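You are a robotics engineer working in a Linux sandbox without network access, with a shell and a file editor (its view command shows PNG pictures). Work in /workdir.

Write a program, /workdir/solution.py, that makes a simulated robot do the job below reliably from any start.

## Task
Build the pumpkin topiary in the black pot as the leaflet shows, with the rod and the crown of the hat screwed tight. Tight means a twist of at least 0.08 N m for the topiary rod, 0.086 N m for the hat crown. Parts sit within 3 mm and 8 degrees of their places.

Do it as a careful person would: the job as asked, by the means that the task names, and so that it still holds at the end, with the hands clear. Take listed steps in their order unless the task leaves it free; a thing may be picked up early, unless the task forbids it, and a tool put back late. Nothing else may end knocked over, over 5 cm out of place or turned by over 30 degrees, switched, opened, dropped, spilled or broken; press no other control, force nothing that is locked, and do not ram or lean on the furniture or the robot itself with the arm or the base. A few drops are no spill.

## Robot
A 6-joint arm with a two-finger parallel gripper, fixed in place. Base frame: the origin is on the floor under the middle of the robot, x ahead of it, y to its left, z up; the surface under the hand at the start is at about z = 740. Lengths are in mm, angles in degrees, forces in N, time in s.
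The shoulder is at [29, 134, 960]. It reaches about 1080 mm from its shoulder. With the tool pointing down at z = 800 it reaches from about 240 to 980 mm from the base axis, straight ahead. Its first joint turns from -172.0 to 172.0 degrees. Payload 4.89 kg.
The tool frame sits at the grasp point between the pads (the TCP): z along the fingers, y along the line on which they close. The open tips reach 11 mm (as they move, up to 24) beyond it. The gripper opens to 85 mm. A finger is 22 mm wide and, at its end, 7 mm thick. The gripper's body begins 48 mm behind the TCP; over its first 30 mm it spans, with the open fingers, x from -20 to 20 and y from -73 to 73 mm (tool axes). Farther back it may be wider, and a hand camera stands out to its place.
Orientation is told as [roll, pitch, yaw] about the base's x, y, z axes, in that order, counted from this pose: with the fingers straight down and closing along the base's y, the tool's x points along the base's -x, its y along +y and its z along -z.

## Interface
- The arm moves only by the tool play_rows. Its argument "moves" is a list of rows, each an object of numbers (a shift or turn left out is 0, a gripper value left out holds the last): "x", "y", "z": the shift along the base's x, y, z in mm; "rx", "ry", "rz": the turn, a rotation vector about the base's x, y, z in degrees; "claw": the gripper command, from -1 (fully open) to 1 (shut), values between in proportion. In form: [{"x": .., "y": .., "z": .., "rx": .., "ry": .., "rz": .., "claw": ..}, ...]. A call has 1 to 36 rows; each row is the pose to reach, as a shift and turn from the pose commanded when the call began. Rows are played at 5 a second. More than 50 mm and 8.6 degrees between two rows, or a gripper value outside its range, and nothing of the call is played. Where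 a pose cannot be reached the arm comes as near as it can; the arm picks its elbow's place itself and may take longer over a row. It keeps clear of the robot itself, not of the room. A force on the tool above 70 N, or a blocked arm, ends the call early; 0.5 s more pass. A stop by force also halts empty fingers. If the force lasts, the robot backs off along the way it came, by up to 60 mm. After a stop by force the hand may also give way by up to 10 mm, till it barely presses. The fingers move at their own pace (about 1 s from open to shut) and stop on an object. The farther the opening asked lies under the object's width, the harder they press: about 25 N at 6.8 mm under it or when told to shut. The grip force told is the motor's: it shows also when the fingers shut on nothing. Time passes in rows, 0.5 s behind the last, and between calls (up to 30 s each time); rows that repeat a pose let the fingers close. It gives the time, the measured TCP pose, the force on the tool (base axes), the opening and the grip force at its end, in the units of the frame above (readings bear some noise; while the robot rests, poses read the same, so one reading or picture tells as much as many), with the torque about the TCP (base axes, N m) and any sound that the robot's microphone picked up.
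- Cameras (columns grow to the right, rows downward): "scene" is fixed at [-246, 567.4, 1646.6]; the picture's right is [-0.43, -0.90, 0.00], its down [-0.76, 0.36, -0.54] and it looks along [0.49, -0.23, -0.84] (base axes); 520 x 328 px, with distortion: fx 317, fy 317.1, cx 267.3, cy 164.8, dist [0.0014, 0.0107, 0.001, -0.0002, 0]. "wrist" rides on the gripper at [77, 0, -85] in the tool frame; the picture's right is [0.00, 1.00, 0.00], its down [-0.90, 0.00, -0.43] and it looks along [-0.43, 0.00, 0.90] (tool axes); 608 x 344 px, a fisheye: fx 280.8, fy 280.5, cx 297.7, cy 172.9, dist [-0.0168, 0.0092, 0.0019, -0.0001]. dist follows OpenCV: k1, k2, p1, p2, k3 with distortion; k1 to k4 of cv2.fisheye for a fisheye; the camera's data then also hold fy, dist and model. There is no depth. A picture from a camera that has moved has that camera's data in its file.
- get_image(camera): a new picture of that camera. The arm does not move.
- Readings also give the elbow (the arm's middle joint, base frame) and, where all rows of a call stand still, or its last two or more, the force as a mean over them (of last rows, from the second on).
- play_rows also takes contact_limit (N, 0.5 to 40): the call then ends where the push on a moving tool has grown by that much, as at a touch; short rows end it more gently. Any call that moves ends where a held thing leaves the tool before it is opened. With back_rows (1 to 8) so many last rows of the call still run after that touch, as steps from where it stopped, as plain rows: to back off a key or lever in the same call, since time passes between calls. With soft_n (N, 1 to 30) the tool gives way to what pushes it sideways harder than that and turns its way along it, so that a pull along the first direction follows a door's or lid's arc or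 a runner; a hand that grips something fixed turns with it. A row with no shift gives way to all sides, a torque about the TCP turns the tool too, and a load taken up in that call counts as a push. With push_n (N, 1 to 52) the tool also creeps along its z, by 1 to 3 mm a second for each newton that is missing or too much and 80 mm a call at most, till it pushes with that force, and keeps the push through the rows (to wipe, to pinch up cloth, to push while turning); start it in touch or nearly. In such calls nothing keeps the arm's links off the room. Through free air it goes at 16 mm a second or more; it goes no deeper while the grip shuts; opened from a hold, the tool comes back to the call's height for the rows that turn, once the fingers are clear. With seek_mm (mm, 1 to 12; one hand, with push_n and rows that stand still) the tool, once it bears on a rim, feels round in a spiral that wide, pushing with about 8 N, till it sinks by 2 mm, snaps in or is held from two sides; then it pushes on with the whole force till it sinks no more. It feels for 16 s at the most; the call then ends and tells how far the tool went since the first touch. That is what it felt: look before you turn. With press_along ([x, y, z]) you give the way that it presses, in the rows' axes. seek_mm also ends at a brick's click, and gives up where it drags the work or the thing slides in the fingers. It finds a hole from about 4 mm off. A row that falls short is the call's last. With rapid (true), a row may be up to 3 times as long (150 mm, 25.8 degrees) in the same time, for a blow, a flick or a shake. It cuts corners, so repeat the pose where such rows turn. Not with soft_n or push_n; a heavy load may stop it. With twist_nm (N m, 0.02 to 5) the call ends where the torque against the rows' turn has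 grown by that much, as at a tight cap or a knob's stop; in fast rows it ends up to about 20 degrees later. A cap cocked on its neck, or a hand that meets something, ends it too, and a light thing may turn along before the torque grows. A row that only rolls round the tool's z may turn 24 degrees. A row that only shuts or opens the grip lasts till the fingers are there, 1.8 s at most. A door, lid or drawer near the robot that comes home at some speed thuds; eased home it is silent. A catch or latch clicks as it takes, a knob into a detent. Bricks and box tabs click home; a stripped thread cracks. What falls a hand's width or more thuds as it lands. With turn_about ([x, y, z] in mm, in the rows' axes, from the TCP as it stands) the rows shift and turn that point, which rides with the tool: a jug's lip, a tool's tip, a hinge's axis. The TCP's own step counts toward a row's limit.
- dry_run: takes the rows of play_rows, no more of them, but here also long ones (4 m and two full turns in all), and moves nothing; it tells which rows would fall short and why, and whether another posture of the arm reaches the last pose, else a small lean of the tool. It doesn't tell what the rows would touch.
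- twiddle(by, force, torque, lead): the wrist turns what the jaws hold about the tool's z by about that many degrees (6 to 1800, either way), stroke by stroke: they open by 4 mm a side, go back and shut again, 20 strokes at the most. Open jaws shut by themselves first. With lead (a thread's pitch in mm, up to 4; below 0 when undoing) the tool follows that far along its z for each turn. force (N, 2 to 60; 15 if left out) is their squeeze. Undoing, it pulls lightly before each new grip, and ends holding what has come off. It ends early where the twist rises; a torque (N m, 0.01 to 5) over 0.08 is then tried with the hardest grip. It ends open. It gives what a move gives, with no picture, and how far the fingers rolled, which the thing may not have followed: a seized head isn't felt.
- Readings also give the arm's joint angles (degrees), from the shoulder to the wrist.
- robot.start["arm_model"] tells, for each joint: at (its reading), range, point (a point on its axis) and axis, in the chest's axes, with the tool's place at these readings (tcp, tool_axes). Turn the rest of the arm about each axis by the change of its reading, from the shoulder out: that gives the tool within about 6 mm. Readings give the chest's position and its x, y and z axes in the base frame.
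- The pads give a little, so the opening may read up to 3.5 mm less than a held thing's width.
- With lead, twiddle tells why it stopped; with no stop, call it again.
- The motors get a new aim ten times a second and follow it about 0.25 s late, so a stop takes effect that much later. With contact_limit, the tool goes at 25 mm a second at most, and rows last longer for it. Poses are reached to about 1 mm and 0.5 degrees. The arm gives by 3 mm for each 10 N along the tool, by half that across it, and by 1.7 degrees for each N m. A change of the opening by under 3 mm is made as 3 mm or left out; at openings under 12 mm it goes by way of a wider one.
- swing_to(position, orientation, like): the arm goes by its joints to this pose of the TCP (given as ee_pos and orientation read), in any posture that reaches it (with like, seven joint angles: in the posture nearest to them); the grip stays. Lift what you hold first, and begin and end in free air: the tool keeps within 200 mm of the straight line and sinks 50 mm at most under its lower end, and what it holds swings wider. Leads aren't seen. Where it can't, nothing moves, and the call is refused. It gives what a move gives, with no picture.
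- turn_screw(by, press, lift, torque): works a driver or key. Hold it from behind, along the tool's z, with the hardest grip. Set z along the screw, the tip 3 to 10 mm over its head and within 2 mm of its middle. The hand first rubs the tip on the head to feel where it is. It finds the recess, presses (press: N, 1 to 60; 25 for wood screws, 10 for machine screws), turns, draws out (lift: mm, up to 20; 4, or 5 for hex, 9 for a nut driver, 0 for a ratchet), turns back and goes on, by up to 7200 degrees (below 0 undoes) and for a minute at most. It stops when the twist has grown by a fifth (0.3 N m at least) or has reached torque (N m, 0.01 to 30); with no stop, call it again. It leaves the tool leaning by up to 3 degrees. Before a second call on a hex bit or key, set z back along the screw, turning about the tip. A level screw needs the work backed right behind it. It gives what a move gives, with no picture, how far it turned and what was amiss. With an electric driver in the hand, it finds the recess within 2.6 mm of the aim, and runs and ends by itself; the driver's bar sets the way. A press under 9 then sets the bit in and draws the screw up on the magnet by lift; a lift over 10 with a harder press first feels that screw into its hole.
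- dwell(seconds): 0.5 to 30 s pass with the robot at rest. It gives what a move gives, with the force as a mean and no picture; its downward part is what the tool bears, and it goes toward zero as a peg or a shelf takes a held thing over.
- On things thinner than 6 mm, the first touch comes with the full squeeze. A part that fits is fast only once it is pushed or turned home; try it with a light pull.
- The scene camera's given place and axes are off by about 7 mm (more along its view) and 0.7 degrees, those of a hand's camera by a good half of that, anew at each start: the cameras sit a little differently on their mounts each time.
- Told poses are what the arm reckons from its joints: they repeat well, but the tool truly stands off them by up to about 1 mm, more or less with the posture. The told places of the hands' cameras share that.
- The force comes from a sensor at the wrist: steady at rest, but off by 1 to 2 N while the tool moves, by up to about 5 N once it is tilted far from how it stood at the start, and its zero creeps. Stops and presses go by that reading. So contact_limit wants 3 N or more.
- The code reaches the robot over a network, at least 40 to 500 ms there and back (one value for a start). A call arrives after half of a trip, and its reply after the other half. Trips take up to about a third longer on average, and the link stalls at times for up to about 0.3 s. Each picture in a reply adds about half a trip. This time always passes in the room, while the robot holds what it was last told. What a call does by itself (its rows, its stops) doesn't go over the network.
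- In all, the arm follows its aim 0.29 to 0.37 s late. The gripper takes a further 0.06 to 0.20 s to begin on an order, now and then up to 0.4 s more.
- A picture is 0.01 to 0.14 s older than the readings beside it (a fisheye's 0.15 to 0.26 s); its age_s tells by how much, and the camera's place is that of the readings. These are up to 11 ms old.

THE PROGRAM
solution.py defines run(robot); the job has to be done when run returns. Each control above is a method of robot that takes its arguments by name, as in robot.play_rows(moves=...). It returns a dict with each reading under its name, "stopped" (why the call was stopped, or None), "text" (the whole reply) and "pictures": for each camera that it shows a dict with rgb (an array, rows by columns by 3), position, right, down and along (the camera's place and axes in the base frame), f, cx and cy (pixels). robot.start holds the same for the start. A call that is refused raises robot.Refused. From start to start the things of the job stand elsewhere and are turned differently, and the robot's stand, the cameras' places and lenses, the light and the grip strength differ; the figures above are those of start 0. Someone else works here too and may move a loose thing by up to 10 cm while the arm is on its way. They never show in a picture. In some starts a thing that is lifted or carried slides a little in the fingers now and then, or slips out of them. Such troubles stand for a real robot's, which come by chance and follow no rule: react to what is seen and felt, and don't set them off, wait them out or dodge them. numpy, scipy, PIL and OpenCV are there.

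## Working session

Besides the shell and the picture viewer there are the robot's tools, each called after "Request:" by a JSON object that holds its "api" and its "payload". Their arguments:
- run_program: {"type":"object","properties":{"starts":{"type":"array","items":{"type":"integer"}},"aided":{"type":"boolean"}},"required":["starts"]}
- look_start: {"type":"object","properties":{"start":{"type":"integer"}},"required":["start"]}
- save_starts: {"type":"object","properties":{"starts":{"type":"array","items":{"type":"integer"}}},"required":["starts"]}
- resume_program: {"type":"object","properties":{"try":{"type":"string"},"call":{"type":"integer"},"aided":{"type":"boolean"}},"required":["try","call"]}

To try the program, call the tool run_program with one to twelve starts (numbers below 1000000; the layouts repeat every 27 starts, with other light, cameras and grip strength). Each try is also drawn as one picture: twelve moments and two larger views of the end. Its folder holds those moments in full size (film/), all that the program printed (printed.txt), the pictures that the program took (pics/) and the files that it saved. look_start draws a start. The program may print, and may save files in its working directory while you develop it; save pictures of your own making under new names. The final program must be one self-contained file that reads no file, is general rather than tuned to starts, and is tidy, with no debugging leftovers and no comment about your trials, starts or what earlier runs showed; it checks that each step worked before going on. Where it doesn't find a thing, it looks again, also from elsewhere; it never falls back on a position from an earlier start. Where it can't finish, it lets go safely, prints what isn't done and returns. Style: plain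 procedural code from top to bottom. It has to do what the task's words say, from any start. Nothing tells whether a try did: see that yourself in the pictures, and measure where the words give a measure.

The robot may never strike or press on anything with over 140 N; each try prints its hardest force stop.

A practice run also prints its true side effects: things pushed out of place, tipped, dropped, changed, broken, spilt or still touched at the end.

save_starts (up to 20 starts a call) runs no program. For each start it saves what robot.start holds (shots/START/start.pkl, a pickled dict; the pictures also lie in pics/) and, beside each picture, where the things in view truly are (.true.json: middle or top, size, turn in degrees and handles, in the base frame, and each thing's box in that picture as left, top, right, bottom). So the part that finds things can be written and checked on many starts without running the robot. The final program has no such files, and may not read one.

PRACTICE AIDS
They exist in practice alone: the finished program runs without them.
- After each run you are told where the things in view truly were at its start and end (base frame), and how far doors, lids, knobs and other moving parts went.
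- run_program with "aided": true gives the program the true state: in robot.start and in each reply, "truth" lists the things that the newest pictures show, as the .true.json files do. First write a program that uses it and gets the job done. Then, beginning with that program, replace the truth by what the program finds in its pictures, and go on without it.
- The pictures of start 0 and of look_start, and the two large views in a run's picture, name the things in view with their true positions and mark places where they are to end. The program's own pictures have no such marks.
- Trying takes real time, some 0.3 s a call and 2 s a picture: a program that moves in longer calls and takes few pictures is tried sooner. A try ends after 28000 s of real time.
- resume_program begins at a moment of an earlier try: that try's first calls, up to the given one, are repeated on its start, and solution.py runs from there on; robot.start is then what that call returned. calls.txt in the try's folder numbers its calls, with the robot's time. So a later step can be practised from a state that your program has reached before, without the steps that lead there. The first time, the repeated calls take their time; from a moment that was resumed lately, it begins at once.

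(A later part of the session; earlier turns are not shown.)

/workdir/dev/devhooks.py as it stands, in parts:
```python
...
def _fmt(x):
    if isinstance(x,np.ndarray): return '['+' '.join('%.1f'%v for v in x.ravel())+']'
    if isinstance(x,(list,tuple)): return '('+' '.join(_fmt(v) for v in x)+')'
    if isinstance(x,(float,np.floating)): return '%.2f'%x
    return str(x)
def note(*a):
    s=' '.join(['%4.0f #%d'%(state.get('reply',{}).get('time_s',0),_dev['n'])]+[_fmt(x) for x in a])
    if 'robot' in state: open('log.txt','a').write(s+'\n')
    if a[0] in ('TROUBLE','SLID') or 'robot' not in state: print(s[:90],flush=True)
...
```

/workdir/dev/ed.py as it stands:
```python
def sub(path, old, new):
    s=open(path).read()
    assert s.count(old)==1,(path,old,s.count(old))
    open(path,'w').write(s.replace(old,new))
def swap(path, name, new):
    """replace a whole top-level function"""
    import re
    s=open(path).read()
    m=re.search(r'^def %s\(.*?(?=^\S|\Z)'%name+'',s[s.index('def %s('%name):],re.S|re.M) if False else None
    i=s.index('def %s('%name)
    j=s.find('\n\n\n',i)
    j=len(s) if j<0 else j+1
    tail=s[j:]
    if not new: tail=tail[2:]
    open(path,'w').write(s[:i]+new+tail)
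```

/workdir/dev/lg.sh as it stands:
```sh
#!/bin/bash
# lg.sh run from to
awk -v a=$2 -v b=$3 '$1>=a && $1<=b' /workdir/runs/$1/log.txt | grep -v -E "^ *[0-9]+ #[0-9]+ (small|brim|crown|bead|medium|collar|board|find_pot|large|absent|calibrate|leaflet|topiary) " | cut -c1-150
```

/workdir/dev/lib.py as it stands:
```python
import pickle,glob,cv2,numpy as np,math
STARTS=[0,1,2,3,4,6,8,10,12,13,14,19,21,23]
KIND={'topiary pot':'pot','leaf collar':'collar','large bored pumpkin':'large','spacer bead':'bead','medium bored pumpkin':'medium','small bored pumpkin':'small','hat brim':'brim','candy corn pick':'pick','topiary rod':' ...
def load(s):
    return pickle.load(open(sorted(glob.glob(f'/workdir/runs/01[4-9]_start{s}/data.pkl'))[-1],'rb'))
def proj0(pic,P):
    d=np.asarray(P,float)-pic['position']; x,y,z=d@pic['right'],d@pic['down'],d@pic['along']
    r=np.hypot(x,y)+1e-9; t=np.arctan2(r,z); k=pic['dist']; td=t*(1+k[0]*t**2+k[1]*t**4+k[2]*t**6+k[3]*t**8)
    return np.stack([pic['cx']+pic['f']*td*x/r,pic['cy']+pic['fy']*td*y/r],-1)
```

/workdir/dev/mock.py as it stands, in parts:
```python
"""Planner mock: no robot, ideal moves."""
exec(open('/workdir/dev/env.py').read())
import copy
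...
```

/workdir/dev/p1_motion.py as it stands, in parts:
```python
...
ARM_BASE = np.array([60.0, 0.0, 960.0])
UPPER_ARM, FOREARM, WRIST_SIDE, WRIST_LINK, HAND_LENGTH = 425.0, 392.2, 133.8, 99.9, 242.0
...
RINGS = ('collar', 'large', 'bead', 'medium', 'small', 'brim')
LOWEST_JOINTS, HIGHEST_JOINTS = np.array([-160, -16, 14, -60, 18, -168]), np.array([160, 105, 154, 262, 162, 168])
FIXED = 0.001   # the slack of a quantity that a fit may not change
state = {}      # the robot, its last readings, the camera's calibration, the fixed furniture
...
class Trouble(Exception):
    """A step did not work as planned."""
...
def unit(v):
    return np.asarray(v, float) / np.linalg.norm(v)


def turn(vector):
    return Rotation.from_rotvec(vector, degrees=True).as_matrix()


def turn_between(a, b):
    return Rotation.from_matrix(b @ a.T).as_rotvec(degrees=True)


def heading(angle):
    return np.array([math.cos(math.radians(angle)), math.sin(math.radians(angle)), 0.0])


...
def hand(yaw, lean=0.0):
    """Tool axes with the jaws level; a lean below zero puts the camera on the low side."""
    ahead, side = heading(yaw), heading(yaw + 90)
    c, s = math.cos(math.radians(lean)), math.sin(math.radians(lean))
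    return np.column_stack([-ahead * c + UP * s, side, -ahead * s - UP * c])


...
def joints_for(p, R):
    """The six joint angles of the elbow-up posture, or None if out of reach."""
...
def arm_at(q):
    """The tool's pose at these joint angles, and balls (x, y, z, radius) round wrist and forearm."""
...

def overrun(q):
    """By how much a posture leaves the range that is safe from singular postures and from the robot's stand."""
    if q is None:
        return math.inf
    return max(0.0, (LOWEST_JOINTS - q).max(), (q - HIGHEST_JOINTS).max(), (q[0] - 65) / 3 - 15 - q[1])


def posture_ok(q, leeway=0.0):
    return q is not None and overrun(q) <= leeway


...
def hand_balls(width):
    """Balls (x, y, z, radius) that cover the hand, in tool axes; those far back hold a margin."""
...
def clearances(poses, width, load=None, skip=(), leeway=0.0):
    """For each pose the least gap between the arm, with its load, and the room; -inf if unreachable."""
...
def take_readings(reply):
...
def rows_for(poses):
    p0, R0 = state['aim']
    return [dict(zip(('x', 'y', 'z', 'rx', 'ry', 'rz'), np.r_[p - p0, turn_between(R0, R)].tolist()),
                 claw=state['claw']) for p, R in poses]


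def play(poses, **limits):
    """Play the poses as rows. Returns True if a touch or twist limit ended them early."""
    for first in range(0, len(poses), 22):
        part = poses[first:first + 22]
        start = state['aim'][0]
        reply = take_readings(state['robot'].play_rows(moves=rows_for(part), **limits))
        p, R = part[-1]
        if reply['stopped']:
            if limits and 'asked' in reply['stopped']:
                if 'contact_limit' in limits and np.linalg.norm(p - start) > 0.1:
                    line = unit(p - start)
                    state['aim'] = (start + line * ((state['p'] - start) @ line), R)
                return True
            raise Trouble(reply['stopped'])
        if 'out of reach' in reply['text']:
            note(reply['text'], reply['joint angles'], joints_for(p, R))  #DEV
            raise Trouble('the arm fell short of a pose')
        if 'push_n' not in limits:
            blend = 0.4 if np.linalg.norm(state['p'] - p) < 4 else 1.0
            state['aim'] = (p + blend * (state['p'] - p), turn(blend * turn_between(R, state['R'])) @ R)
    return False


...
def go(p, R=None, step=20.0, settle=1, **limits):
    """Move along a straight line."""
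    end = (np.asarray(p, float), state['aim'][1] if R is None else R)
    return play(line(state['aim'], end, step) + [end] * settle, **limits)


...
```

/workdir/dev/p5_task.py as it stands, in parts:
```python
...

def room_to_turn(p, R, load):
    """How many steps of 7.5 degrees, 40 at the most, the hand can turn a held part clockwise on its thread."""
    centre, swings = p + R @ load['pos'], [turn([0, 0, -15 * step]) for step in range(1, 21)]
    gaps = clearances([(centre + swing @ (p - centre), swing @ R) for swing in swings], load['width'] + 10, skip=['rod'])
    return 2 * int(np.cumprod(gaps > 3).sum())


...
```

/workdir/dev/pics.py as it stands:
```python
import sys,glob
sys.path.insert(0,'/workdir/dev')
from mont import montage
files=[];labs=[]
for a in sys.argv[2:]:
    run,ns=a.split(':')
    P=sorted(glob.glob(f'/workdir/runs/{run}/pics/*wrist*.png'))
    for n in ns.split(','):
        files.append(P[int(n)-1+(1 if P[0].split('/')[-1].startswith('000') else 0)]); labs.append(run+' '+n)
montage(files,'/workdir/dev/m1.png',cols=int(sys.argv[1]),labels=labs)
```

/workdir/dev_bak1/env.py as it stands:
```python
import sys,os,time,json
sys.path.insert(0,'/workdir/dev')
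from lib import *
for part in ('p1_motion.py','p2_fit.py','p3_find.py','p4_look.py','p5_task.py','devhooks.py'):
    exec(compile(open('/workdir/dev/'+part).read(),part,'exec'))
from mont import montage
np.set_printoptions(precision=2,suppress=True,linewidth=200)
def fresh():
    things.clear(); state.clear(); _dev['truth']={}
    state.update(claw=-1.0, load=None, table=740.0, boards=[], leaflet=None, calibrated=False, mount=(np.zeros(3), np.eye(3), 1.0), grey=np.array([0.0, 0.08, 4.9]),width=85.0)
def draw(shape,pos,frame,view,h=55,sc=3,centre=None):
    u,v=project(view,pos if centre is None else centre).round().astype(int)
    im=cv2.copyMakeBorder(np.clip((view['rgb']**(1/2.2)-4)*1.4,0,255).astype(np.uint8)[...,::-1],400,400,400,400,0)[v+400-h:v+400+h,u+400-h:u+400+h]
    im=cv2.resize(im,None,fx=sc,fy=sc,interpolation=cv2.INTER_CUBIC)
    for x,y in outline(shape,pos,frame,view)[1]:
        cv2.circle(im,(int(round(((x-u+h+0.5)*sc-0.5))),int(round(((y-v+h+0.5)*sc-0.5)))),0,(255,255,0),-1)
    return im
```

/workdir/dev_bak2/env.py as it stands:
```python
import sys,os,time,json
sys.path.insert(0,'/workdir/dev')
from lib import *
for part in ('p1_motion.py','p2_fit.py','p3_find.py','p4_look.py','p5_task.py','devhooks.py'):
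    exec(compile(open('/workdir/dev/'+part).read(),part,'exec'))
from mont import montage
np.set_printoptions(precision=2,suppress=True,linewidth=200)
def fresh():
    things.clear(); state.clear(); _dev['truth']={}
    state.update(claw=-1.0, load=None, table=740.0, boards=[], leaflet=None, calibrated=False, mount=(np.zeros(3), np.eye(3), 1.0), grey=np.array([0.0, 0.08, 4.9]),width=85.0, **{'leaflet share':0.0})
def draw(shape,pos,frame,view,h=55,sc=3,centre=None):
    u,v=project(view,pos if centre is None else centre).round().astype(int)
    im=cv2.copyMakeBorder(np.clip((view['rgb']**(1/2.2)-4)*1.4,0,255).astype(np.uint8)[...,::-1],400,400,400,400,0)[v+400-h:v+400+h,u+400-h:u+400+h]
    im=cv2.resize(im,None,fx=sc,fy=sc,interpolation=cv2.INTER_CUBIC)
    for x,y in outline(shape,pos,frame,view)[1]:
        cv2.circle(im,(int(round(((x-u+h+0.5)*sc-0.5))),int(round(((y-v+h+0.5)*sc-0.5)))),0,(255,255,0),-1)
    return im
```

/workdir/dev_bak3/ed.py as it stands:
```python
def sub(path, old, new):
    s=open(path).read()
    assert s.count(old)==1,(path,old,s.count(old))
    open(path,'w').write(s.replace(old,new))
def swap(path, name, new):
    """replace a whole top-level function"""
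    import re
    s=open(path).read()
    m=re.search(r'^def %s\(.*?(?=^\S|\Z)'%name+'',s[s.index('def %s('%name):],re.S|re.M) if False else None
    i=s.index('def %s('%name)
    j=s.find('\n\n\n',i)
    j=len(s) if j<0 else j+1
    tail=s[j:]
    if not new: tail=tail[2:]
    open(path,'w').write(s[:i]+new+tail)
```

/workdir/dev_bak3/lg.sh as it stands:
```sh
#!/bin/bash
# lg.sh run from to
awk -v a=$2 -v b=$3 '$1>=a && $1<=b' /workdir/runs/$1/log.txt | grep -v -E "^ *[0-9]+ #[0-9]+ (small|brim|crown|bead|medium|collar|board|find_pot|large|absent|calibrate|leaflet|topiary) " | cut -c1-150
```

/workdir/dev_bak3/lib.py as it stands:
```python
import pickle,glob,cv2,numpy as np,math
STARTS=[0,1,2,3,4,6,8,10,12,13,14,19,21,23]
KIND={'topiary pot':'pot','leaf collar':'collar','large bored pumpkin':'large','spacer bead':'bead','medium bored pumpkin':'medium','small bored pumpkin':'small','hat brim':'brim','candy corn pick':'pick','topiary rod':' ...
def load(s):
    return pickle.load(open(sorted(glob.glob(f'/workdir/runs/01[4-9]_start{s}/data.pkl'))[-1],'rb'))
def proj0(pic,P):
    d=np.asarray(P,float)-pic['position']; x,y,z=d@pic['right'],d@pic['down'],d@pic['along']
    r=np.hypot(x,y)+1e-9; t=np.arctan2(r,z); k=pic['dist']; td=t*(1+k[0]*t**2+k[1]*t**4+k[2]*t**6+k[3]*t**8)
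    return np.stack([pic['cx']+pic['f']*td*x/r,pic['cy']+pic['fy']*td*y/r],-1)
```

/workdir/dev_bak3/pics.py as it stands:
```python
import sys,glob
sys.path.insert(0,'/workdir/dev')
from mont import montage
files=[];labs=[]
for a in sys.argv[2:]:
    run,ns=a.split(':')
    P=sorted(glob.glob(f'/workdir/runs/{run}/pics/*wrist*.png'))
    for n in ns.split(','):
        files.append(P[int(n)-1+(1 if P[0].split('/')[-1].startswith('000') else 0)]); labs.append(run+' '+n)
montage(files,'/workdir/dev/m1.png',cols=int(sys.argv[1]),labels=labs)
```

```bash
cd /workdir && cat > dev/x1.py <<'E'


def run(robot):
    import pickle,time,re
    state.update(robot=robot, claw=-1.0, load=None)
    take_readings(robot.start)
    go(np.r_[ARM_BASE[:2],1100]+600*heading(45),hand(45))
    q0=joints_for(*state['aim']); rng=np.random.default_rng(1); out=[]; t0=time.time()
    while len(out)<700:
        q=rng.uniform(LOWEST_JOINTS,HIGHEST_JOINTS); q[0]=rng.uniform(-40,125)
        if len(out)%2: q[4]=rng.uniform(125,165)
        p,R,_=arm_at(q)
        if not posture_ok(q) or not 750<p[2]<1150 or R[2,2]>0.1 or np.linalg.norm((p-ARM_BASE)[:2])<250: continue
        qs=[q0+f*(q-q0) for f in np.linspace(0,1,31)[1:]]
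        try: r=robot.dry_run(moves=rows_for([arm_at(x)[:2] for x in qs]))
        except robot.Refused as e: continue
        out.append((np.array(qs),r['text']))
    pickle.dump(out,open('probe.pkl','wb')); print(time.time()-t0)
E
cat dev/p1_motion.py dev/x1.py dev/devhooks.py > solution.py
```

```text
(no output)
```

Request:
{"api": "run_program", "payload": {"starts": [0], "aided": true}}

```text
start 0: the program ran to its end; ended at 107 s after 701 calls; force stops 0; side effects: none; picture: runs/037_start0/film.png
truly, at the start (base frame, mm): topiary pot middle [356.0, 412.0, 780.0], turned -150.0 degrees; leaf collar middle [244.0, 654.0, 753.0], turned -70.0 degrees; large bored pumpkin middle [13.0, 546.0, 775.0], turned -150.0 degrees; spacer bead middle [19.0, 633.0, 749.0], turned -40.0 degrees; medium bored pumpkin middle [177.0, 520.0, 772.0], turned 122.0 degrees; spacer bead middle [191.0, 407.0, 749.0], turned -22.0 degrees; small bored pumpkin middle [493.0, 200.0, 783.0], turned -45.0 degrees; hat brim middle [156.0, 718.0, 754.0], turned -144.0 degrees; candy corn pick middle [582.0, 65.0, 751.0], turned -66.0 degrees; candy corn pick middle [358.0, 49.0, 751.0], turned -29.0 degrees; topiary rod middle [617.0, 190.0, 841.0], turned -45.0 degrees; hat crown middle [433.0, 139.0, 795.0], turned -45.0 degrees; topiary fittings board middle [525.0, 167.0, 753.0], turned -45.0 degrees
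truly, at the end (base frame, mm): topiary pot middle [356.0, 412.0, 780.0], turned -150.0 degrees; leaf collar middle [244.0, 654.0, 753.0], turned -70.0 degrees; large bored pumpkin middle [13.0, 546.0, 775.0], turned -150.0 degrees; spacer bead middle [19.0, 633.0, 749.0], turned -40.0 degrees; medium bored pumpkin middle [177.0, 520.0, 772.0], turned 122.0 degrees; spacer bead middle [191.0, 407.0, 749.0], turned -22.0 degrees; small bored pumpkin middle [493.0, 200.0, 783.0], turned -45.0 degrees; hat brim middle [156.0, 718.0, 754.0], turned -144.0 degrees; candy corn pick middle [582.0, 65.0, 751.0], turned -66.0 degrees; candy corn pick middle [358.0, 49.0, 751.0], turned -29.0 degrees; topiary rod middle [617.0, 190.0, 841.0], turned -45.0 degrees; hat crown middle [433.0, 139.0, 795.0], turned -45.0 degrees; topiary leaflet middle [536.0, 617.0, 873.0], turned -48.0 degrees; topiary fittings board middle [525.0, 167.0, 753.0], turned -45.0 degrees
66.53574061393738
```

```bash
cd /workdir && cat > /tmp/d8.py <<'E'
exec(open('/workdir/dev/env.py').read())
import re,collections
out=pickle.load(open('/workdir/runs/037_start0/probe.pkl','rb'))
c=collections.Counter(re.sub(r'[-\d., ]+',' ',t)[:90] for _,t in out); print(c.most_common(8))
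def selfgap(q):
    p,R,b=arm_at(q); H=hand_balls(85); pts=p+H[:,:3]@R.T
    end=b[5,:3]; fore=unit(end-b[7,:3]); elbow=end-FOREARM*fore
    res=[]
    for a,d,L in ((elbow,fore,FOREARM),(ARM_BASE,unit(elbow-ARM_BASE),UPPER_ARM)):
        off=pts-a; t=np.clip(off@d,0,L); g=np.linalg.norm(off-t[:,None]*d,axis=1)-H[:,3]
        res+=[g.min(),int(g.argmin()),t[g.argmin()]]
    return res
bad=[];good=[]
for qs,t in out:
    m=re.search(r"\(row (\d+): ([^;]*)",t)
    k=int(m.group(1))-1 if m else len(qs)
    good+=[selfgap(q)[0] for q in qs[:k]][-3:]
    if m: bad.append((selfgap(qs[k]),qs[k],m.group(2)))
print(len(bad),np.percentile(good,[0,0.5,1,2,5,10]))
for g,q,w in sorted(bad,key=lambda b:-b[0][0])[:45]: print(_fmt(g),q.round(),w)
print(len(hand_balls(85)))
E
python3 /tmp/d8.py
```

```text
[('every row is in reach', 560), ("would fall short: row (row : the arm would meet the robot's body; short by mm and degrees;", 92), ('would fall short: row (row : joint at its end ( is at the shoulder); short by mm and degre', 47), ("would fall short: row (row : the arm can't take that pose from this posture; short by mm a", 1)]
140 [ 1.06 11.73 15.74 23.04 35.82 49.38]
(153.89 82 392.20 477.35 82 425.00) [ 102.   30.   78.   99.   31. -130.] joint 6 at its end (1 is at the shoulder)
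(152.36 82 392.20 357.38 82 91.70) [-20.   3. 133. 109.  36. 108.] joint 6 at its end (1 is at the shoulder)
(151.83 82 392.20 412.22 82 425.00) [  46.   83.   28.  183.   38. -141.] joint 3 at its end (1 is at the shoulder)
(150.68 82 392.20 456.92 82 350.50) [-14.  30.  92.  70.  41. 102.] joint 6 at its end (1 is at the shoulder)
(149.38 82 392.20 290.68 63 132.05) [ 20.  -0. 119.  39.  45. 127.] the arm would meet the robot's body
(149.21 82 392.20 270.59 83 0.00) [  8.  20. 138.  82.  45. 113.] the arm would meet the robot's body
(147.77 82 356.73 346.28 82 320.50) [  81.   23.  122.  216.   40. -111.] joint 6 at its end (1 is at the shoulder)
(145.95 82 373.30 373.76 82 425.00) [  88.   61.   72.  209.   51. -113.] joint 3 at its end (1 is at the shoulder)
(144.65 82 392.20 430.98 29 425.00) [-35.  56.  41.  62.  56.  90.] joint 6 at its end (1 is at the shoulder)
(143.80 82 351.35 166.39 84 178.23) [  41.   77.  133.   -5.   48. -117.] the arm would meet the robot's body
(143.42 82 330.93 221.00 82 152.77) [ 97.  76. 129. -23.  34. -49.] the arm would meet the robot's body
(142.63 82 376.82 214.96 28 222.48) [  3.  67. 114.  12.  59.  14.] the arm would meet the robot's body
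(136.45 82 392.20 296.19 2 111.25) [-33.  16. 107.  58.  73.  92.] joint 6 at its end (1 is at the shoulder)
(135.51 82 392.20 339.65 82 203.08) [ -1.  -7. 137. 195.  75. 148.] joint 6 at its end (1 is at the shoulder)
(134.16 82 306.55 215.54 82 184.11) [  65.   30.  151.  250.   32. -122.] joint 6 at its end (1 is at the shoulder)
(132.43 82 392.20 399.38 31 285.02) [ 14.  42.  87.  66.  80. 147.] joint 6 at its end (1 is at the shoulder)
(131.12 82 392.20 428.68 82 401.35) [  98.   26.  105.  175.   82. -126.] joint 6 at its end (1 is at the shoulder)
(113.75 82 392.20 335.74 60 79.34) [  91.   16.  116.   99.  111. -131.] joint 6 at its end (1 is at the shoulder)
(112.76 82 392.20 451.65 82 386.32) [  98.   29.  102.  146.  113. -136.] joint 6 at its end (1 is at the shoulder)
(111.96 82 392.20 314.97 36 425.00) [  86.   74.   20.   39.  114. -132.] joint 6 at its end (1 is at the shoulder)
(111.46 82 392.20 426.72 61 425.00) [  80.   38.   49.   76.  115. -143.] joint 6 at its end (1 is at the shoulder)
(110.39 82 392.20 357.69 82 196.93) [-19.  22. 133. 176. 117. 118.] joint 6 at its end (1 is at the shoulder)
(109.90 82 392.20 441.03 82 425.00) [ -7.  47.  80. 157. 118. 121.] joint 6 at its end (1 is at the shoulder)
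(107.38 81 392.20 384.53 82 425.00) [  3.  64.  60. 196. 120. 120.] joint 3 at its end (1 is at the shoulder)
(103.65 81 392.20 457.99 83 425.00) [  63.   48.   65.   94.  124. -161.] joint 6 at its end (1 is at the shoulder)
(102.05 82 356.64 308.76 82 272.49) [ 113.   10.  130.  220.  124. -143.] joint 6 at its end (1 is at the shoulder)
(101.19 81 392.20 451.67 63 273.23) [  67.   39.   94.  103.  126. -153.] joint 6 at its end (1 is at the shoulder)
(100.67 83 392.20 405.69 28 425.00) [-35.  69.  38.  73. 126. 116.] joint 6 at its end (1 is at the shoulder)
(96.55 81 392.20 385.59 82 425.00) [-20.  81.  34. 191. 131.  86.] joint 3 at its end (1 is at the shoulder)
(96.06 83 392.20 280.69 28 0.00) [-27.  -3. 133. 122. 128. 117.] joint 6 at its end (1 is at the shoulder)
(95.95 83 392.20 385.30 28 99.86) [-31.   2. 115. 117. 129. 110.] joint 6 at its end (1 is at the shoulder)
(95.37 83 392.20 436.16 82 425.00) [ 24.  42.  94. 156. 129. 155.] joint 6 at its end (1 is at the shoulder)
(95.30 83 392.20 416.93 82 241.92) [-22.  11. 118. 139. 129. 114.] joint 6 at its end (1 is at the shoulder)
(94.68 81 392.20 388.39 60 425.00) [  93.   53.   45.   67.  132. -119.] joint 6 at its end (1 is at the shoulder)
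(94.05 82 338.20 320.06 82 425.00) [ -8.  55. 102. 230. 128. 106.] the arm would meet the robot's body
(93.24 84 219.56 166.20 84 264.45) [ 35.  58. 126. -13.  68. -75.] the arm would meet the robot's body
(92.55 83 392.20 456.36 82 359.99) [-21.  22. 100. 121. 130. 116.] joint 6 at its end (1 is at the shoulder)
(92.16 81 392.20 374.25 82 425.00) [ -8.  71.  47. 196. 135.  97.] joint 3 at its end (1 is at the shoulder)
(91.97 81 392.20 342.32 60 425.00) [101.  57.  56.  51. 135. -98.] joint 6 at its end (1 is at the shoulder)
(91.87 83 392.20 447.05 82 425.00) [-13.  61.  33. 143. 133. 105.] joint 3 at its end (1 is at the shoulder)
(90.45 61 392.20 384.30 82 393.55) [  98.   49.  109.  190.  134. -144.] joint 6 at its end (1 is at the shoulder)
(90.29 81 354.98 278.23 82 260.13) [-12.  39. 133. 230. 132. 105.] joint 6 at its end (1 is at the shoulder)
(89.62 61 336.22 261.67 34 230.54) [  94.    6.   97.   41.  130. -113.] the arm would meet the robot's body
(87.23 80 392.20 402.27 82 425.00) [ -9.  64.  39. 177. 140.  90.] joint 3 at its end (1 is at the shoulder)
(85.23 80 392.20 308.64 60 128.31) [114.  15. 116.  87. 141. -94.] the arm would meet the robot's body
86
```

```bash
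cd /workdir && cat > /tmp/d8.py <<'E'
exec(open('/workdir/dev/env.py').read())
import re,collections
out=pickle.load(open('/workdir/runs/037_start0/probe.pkl','rb'))
R0=hand(45)
def selfgap(q):
    p,R,b=arm_at(q); H=hand_balls(85); pts=p+H[:,:3]@R.T
    end=b[5,:3]; fore=unit(end-b[7,:3]); elbow=end-FOREARM*fore
    res=[]
    for a,d,L in ((elbow,fore,FOREARM),):
        off=pts-a; t=np.clip(off@d,0,L); g=np.linalg.norm(off-t[:,None]*d,axis=1)-H[:,3]
        res+=[g.min(),int(g.argmin()),t[g.argmin()]]
    g=np.linalg.norm((pts-ARM_BASE)[:,:2],axis=1)-H[:,3]
    return res+[g.min(),int(g.argmin()),pts[g.argmin(),2], (np.linalg.norm((b[:,:3]-ARM_BASE)[:,:2],axis=1)-62).min()]
bad=[];good=[]
for qs,t in out:
    rv=np.array([turn_between(R0,arm_at(q)[1]) for q in qs]); jump=np.linalg.norm(np.diff(rv,axis=0),axis=1)>100
    n=int(np.argmax(jump))+1 if jump.any() else len(qs)
    m=re.search(r"\(row (\d+): ([^;]*)",t)
    k=int(m.group(1))-1 if m else len(qs)
    good+=[selfgap(q)+list(q) for q in qs[:min(k,n)]][-2:]
    if m and k<n: bad.append((selfgap(qs[k]),qs[k],m.group(2)))
good=np.array(good)
print(len(bad),np.percentile(good[:,0],[0,0.5,1,2,5,10]),np.percentile(good[:,3],[0,0.5,1,2,5,10]))
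for g,q,w in sorted(bad,key=lambda b:-b[0][0]): print(' '.join('%4.0f'%x for x in g),q.round(),w[:12])
E
python3 /tmp/d8.py
```

```text
71 [ 1.06  9.95 14.23 20.08 33.94 48.13] [165.75 176.67 190.61 213.51 245.62 278.56]
 144   82  351  178   82  799  104 [  41.   77.  133.   -5.   48. -117.] the arm woul
 143   82  331  215   82  797  138 [ 97.  76. 129. -23.  34. -49.] the arm woul
  71   29  392  277   28 1070   14 [ 27. -10. 134. 127. 149.  81.] the arm woul
  70   29  392  544   82 1164  268 [-13.  26. 101. 173. 150.  84.] the arm woul
  69   61  392  232   60  953   52 [ 100.    3.  146.  142.  148. -102.] the arm woul
  68   61  392  802   61 1024  489 [ 27.  61.  41. 122. 151. -95.] the arm woul
  68   29  392  770   29  887  477 [-18.  65.  57. 140. 146.  46.] the arm woul
  68   29  392  545   28  967  328 [-23.  35.  93. 110. 154.  94.] the arm woul
  68   29  392  304   28  883  169 [  4.  24. 138. 149. 147.  65.] the arm woul
  67   80  392  837   84  964  535 [ 33.  83.  23. 138. 156. -80.] the arm woul
  67   61  392  470   61 1056  206 [  77.   17.  112.  141.  148. -111.] the arm woul
  67   29  392  415   28  830  263 [ 26.  39. 123. 164. 148.  70.] the arm woul
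  66   29  392  301   84  972  120 [ 33.   7. 128. 113. 147.  45.] the arm woul
  66   61  392  579   60  891  394 [-14.  49.  83.  97. 156. -84.] the arm woul
  66   29  392  532   84 1009  264 [  2.  24.  98. 123. 147.  51.] the arm woul
  66   61  392  573   61  931  331 [  70.   41.   99.  149.  147. -130.] the arm woul
  66   29  392  209   84  879   77 [-21.  11. 150. 151. 148.  44.] the arm woul
  66   61  392  478   60 1041  244 [  49.   21.  103.  109.  149. -107.] the arm woul
  66   29  392  386   84  847  269 [ 86.  37. 118. 134. 155.  28.] the arm woul
  65   29  392  768   82  885  500 [ 60.  78.  49. 180. 150.  75.] the arm woul
  65   61  392  420   61  924  225 [  24.   29.  125.  159.  147. -131.] the arm woul
  65   61  392  773   82  912  505 [  -5.   77.   46.  182.  150. -103.] the arm woul
  65   29  392  741   82 1212  438 [  1.  49.  54. 159. 147.  59.] the arm woul
  65   61  392  484   61 1072  209 [  74.   18.  112.  156.  149. -110.] the arm woul
  65   80  392  301   60  835  204 [-23.  34. 137. 159. 159. -77.] the arm woul
  65   61  392  753   61  820  476 [  50.   70.   61.  161.  147. -124.] the arm woul
  65   29  392  544   29 1045  273 [ 65.  27. 101. 143. 148.  62.] the arm woul
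  64   29  392  300   29 1080   35 [ 66.  -4. 140. 157. 149.  42.] the arm woul
  64   61  392  819   60  856  534 [  -6.   80.   24.  101.  149. -111.] the arm woul
  64   29  392  406   28 1119  136 [102.   5. 113. 114. 149.  63.] the arm woul
  63   29  392  789   82  841  512 [ 16.  85.  40. 173. 149.  45.] the arm woul
  63   61  392  532   60 1129  268 [  62.   22.   89.   97.  150. -112.] the arm woul
  63   29  392  690   28 1072  403 [ 43.  43.  64. 108. 150.  69.] the arm woul
  63   61  392  629   63  921  391 [  52.   45.   79.  101.  149. -131.] the arm woul
  62   29  392  266   60  855  263 [108.  34. 117.  54. 156.  32.] the arm woul
  62   61  392  300   63 1062   77 [  20.   -2.  123.   87.  149. -125.] the arm woul
  62   61  392  406   82  946  254 [ 53.  42. 128. 212. 153. -99.] the arm woul
  61   61  392  605   60 1043  363 [-12.  38.  77.  94. 158. -85.] the arm woul
  61   29  389  395   84  774  389 [117.  57.  92.  55. 154.  83.] the arm woul
  61   29  347  489   82 1115  307 [102.  36. 102. 229. 154.  19.] the arm woul
  61   61  392  364   60 1020  214 [ 61.  20. 114.  73. 155. -95.] the arm woul
  60   61  354  367   82 1090  206 [ -30.   26.  127.  233.  152. -152.] the arm woul
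  60   29  370  603   84 1132  448 [ 21.  51.  41.  25. 149.  46.] the arm woul
  60   29  387  648   84 1131  462 [ 21.  54.  31.  36. 151.  48.] the arm woul
  60   61  381  712   60 1144  475 [  -3.   57.   28.   46.  152. -106.] the arm woul
  59   29  392  329   82 1076  129 [ 11.  15. 139. 203. 151.  61.] the arm woul
  59   61  392  410   60 1189  184 [ 44.  10.  96.  64. 155. -98.] the arm woul
  58   29  392  333   29 1006  148 [ -9.  20. 139. 200. 154.  41.] the arm woul
  58   29  392  668   82  827  467 [ 86.  78.  64. 215. 152.  68.] the arm woul
  58   29  371  236   29  770  120 [-10.  67. 145. 242. 150.  55.] the arm woul
  58   61  333  583   34 1177  406 [ 50.  42.  45.  27. 148. -89.] the arm woul
  57   61  392  379   84 1174  202 [   9.   21.  121.  224.  153. -108.] the arm woul
  57   84  392  289   29 1017  142 [-24.  23. 145. 216. 159.  20.] the arm woul
  57   61  392  479   82 1004  298 [ 110.   41.  113.  216.  152. -121.] the arm woul
  57   61  346  282    2 1050  164 [  28.    9.  108.   29.  149. -100.] the arm woul
  56   61  332  580   34 1165  419 [  -4.   45.   44.   22.  142. -114.] the arm woul
  56   80  331  414   82 1003  281 [-18.  42. 119. 242. 152.  13.] the arm woul
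  55   61  344  404    2 1062  293 [  35.   25.   84.   24.  146. -115.] the arm woul
  55   61  392  408   63 1054  242 [  36.   20.  101.   55.  154. -115.] the arm woul
  55   29  327  602   84  947  492 [ 17.  63.  42.  23. 145.  80.] the arm woul
  54   29  332  516   84 1144  370 [ 37.  36.  58.  24. 147.  83.] the arm woul
  53   81  314  489   82  917  365 [122.  58. 101. 249. 148.  18.] the arm woul
  52   29  330  552   84 1145  420 [ 48.  45.  47.  18. 143.  64.] the arm woul
  49   29  298  535   20 1166  410 [ 27.  43.  50.  14. 145. 106.] the arm woul
  46   29  290  167   60  975  192 [ 71.  59. 128.   4. 128.  46.] the arm woul
  43   29  296  262   60  940  346 [ 48.  55. 106.   3. 132.  46.] the arm woul
  41   29  286  488   52 1109  436 [ -9.  48.  42.   2. 128.  46.] the arm woul
  34   28  251  177   60  999  241 [ 47.  49. 124.   3. 124.  59.] the arm woul
  29   83  331  242   83  801  127 [ 93.  69. 143. 251. 155. 131.] the arm woul
  23   84  303  414   84  893  320 [ 12.  57. 115. 232. 158. -86.] the arm woul
  21   84  366  227   84  830  139 [ 36.  59. 146. 238. 148. -48.] the arm woul
```

```bash
cd /workdir && cat > /tmp/e.py <<'E'
import sys; sys.path.insert(0,'/workdir/dev')
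from ed import *
P='/workdir/dev/p1_motion.py'
sub(P,"np.array([160, 105, 154, 262, 162, 168])","np.array([160, 105, 154, 262, 141, 168])")
swap(P,'overrun','''def overrun(q):
    """By how much a posture leaves the range that is safe from singular postures, the stand and the forearm."""
    if q is None:
        return math.inf
    return max(0.0, (LOWEST_JOINTS - q).max(), (q - HIGHEST_JOINTS).max(), (q[0] - 65) / 3 - 15 - q[1],
               q[4] - HIGHEST_JOINTS[4] + 0.75 * max(36 - q[3], q[3] - 215))
''')
sub(P,'''    """Play the poses as rows. Returns True if a touch or twist limit ended them early."""
    for first in range(0, len(poses), 22):
        part = poses[first:first + 22]
        start = state['aim'][0]
        reply = take_readings(state['robot'].play_rows(moves=rows_for(part), **limits))
''','''    """Play the poses as rows, if the arm can follow them. Returns True if a touch or twist limit ended them early."""
    for first in range(0, len(poses), 22):
        part = poses[first:first + 22]
        start, rows = state['aim'][0], rows_for(part)
        if rows[0] != rows[-1] and state['robot'].dry_run(moves=rows).get('would fall short'):
            note(state['robot'].dry_run(moves=rows)['text'], state['reply']['joint angles'], joints_for(*part[-1]))  #DEV
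            raise Trouble('the arm could not follow its way')
        reply = take_readings(state['robot'].play_rows(moves=rows, **limits))
''')
P='/workdir/dev/p5_task.py'
swap(P,'room_to_turn','''def room_to_turn(p, R, load):
    """How many steps of 7.5 degrees, 40 at the most, the hand can turn a held part clockwise on its thread."""
    centre, swings = p + R @ load['pos'], [turn([0, 0, -7.5 * step]) for step in range(1, 41)]
    poses = [(centre + swing @ (p - centre), swing @ R) for swing in swings]
    return int(np.cumprod(clearances(poses, load['width'] + 10, skip=['rod']) > 3).sum())
''')
E
python3 /tmp/e.py; cat > /tmp/d9.py <<'E'
exec(open('/tmp/d8.py').read().split('bad=[]')[0])
rng=np.random.default_rng(0); res=[]
while len(res)<6000:
    q=rng.uniform(LOWEST_JOINTS-2.5,HIGHEST_JOINTS+2.5); q[:3]=[45,30,90]
    if posture_ok(q,2.5): res.append(selfgap(q)[:3]+list(q[3:]))
res=np.array(res); print(res[np.argsort(res[:,0])[:8]].round()); print((res[:,0]<55).mean())
E
python3 /tmp/d9.py; ./dev/lg.sh 033_start0 100 620 | head -60
```

```text
[[ 17.  84. 269. -12. 106. -52.]
 [ 23.  84. 281.  -2. 112. -37.]
 [ 24.  28. 193. -21. 100.  14.]
 [ 25.  84. 274.  -6. 107. -55.]
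 [ 25.  28. 220.  -5. 112.  56.]
 [ 25.  84. 245. -28.  95. -64.]
 [ 26.  84. 296.   8. 122. -23.]
 [ 26.  28. 218.  -7. 110.  48.]]
0.0175
 129 #22 locate first pick 4 (0.63) (103.68 [0.8 -0.0 -1.5] err[-1.0 -1.3 0.2]t104)
 136 #23 hover 0.67 1.00 [0.3 0.8 -0.3] lean 112 slant 8 [26.2 0.0 24.5] 21.00
 144 #23 grip 6.80 24.40 [0.1 5.5 -0.3] (0.60 0.40 0.00)
 181 #27 locate first pick 4 (0.69) (103.53 [-0.2 0.1 0.1] err[-1.0 -0.9 0.3]t104)
 186 #28 hover 0.71 1.00 [0.0 -0.1 0.9] lean -64 slant 40 [0.3 0.0 20.0] 36.60
 194 #28 grip 22.40 24.50 [-0.2 -0.3 -0.1] (-0.90 1.00 0.30)
 196 #28 TROUBLE stopped in row 6: the held thing left the tool; the commanded pose is now the measured one
 248 #38 pick (0.70) (err[-0.9 -1.1 2.2]t104)
 248 #38 rod (0.83 0.38 0.35) (err[-0.2 -1.2 -0.6]t0)
 278 #42 locate first pick 4 (0.71) (103.70 [-0.5 0.5 -2.7] err[-1.4 -0.6 -0.5]t104)
 283 #43 hover 0.69 1.00 [-0.1 -0.3 0.8] lean -64 slant 40 [0.3 0.0 20.0] 36.60
 292 #43 grip 22.40 24.90 [-0.1 0.2 -0.3] (-0.80 1.10 0.30)
 312 #44 in hand pick 0.68 0.73 [2.0 -0.2 -0.1] -2.6 lean -64 w22.4 true[2.2 -0.7 2.4]t2
 316 #44 in at [0.8 -0.3 -9.6]
 318 #44 slid to 2.5 (2.10 -1.40 2.20)
 341 #47 seated pick 0.76 1.00 [0.3 -0.0 0.8] 0.55 err[1.1 -0.4 0.8]t0
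 341 #47 DONE first pick
 341 #47 TROUBLE the second pick is nowhere to be seen
 389 #57 pick () ()
 389 #57 rod (0.83 0.35) (err[-0.4 -1.0 -0.7]t0)
 487 #77 pick (0.76) (err[-1.5 -1.2 0.3]t104)
 487 #77 rod (0.83 0.38 0.26) (err[-0.4 -1.0 -0.7]t0)
 516 #81 locate second pick 4 (0.76) (103.30 [0.3 0.3 -0.1] err[-1.2 -0.9 0.2]t104)
 526 #82 hover 0.77 1.00 [-0.1 -0.5 0.1] lean -112 slant 9 [-2.8 0.0 17.9] 36.60
 535 #82 grip 22.40 24.80 [-0.6 -0.1 0.2] (0.30 0.70 0.20)
 575 #86 locate second pick 4 (0.75) (103.58 [0.1 -0.3 -0.0] err[-0.6 -1.2 0.2]t104)
 586 #87 hover 0.74 1.00 [0.3 0.1 1.6] lean -64 slant 40 [0.3 0.0 20.0] 36.60
 595 #87 grip 22.40 24.90 [0.3 -0.1 0.5] (-0.30 0.50 -0.10)
 600 #87 TROUBLE stopped in row 5: the held thing left the tool; the commanded pose is now the measured one
```

```bash
cd /workdir && sed -i 's/np.array(\[-160, -16, 14, -60, 18, -168\])/np.array([-160, -16, 14, 0, 18, -168])/; s/0.75 \* max(36 - q\[3\], q\[3\] - 215))/max(40 - q[3], q[3] - 220))/' dev/p1_motion.py && python3 /tmp/d9.py; ./dev/lg.sh 033_start5 540 660; ./dev/lg.sh 033_start2 100 200;  ./dev/lg.sh 033_start9 225 330; python3 dev/pics.py 3 033_start5:62,63,64,65,66 033_start2:23
```

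```text
[[ 32.  84. 392. 198. 143. -35.]
 [ 33.  84. 392. 178. 142. -36.]
 [ 34.  84. 379.  47. 142. -32.]
 [ 36.  84. 392. 170. 142. -29.]
 [ 36.  84. 392. 124. 141. -42.]
 [ 37.  84. 392. 110. 142. -29.]
 [ 37.  84. 369.  49. 143. -20.]
 [ 37.  84. 392.  77. 140. -46.]]
0.011666666666666667
 551 #61 rod (0.51 0.31 0.17 0.17 0.15 0.14) (err[0.3 0.4 -0.3]t90)
 599 #65 locate rod 4 (0.63) (90.28 [0.0 -0.1 0.8] err[0.3 0.4 0.4]t90)
 609 #66 hover 0.66 1.00 [0.6 -1.2 -1.1] lean 88 slant 2 [-44.0 0.0 21.7] 28.00
 618 #66 grip 13.50 26.60 [0.2 -5.8 -0.4] (0.10 0.70 0.50)
 620 #66 TROUBLE no place to put down the rod
 625 #66 TROUBLE no place to put down the rod
 124 #22 locate first pick 4 (0.67) (103.06 [0.2 -0.3 0.3] err[0.9 1.3 0.3]t104)
 130 #23 hover 0.48 1.00 [0.1 -0.2 0.1] lean None slant 0 [4.0 -0.0 8.8] 67.54
 138 #23 grip 21.60 34.50 [-0.1 0.0 4.0] (-0.90 -1.20 9.00)
 138 #23 TROUBLE the fingers missed the first pick
 190 #33 pick (0.76 0.48) (err[1.0 -0.1 0.5]t104 err[1.3 0.4 0.7]t104)
 190 #33 rod (0.78 0.16 0.14) (err[0.0 -0.3 -0.7]t0)
 246 #32 seated pick 0.77 1.00 [0.0 0.1 0.8] 0.10 err[-0.1 -0.6 0.8]t0
 246 #32 DONE first pick
 262 #36 locate second pick 4 (0.76) (103.19 [0.7 0.0 -0.1] err[0.3 0.6 0.3]t104)
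 267 #37 hover 0.78 1.00 [-0.6 0.3 -0.7] lean -104 slant 1 [-2.9 0.0 15.6] 36.60
 275 #37 grip 22.50 28.00 [0.2 -0.1 -0.0] (-0.30 -0.60 0.10)
 277 #37 TROUBLE no place to put down the second pick
```

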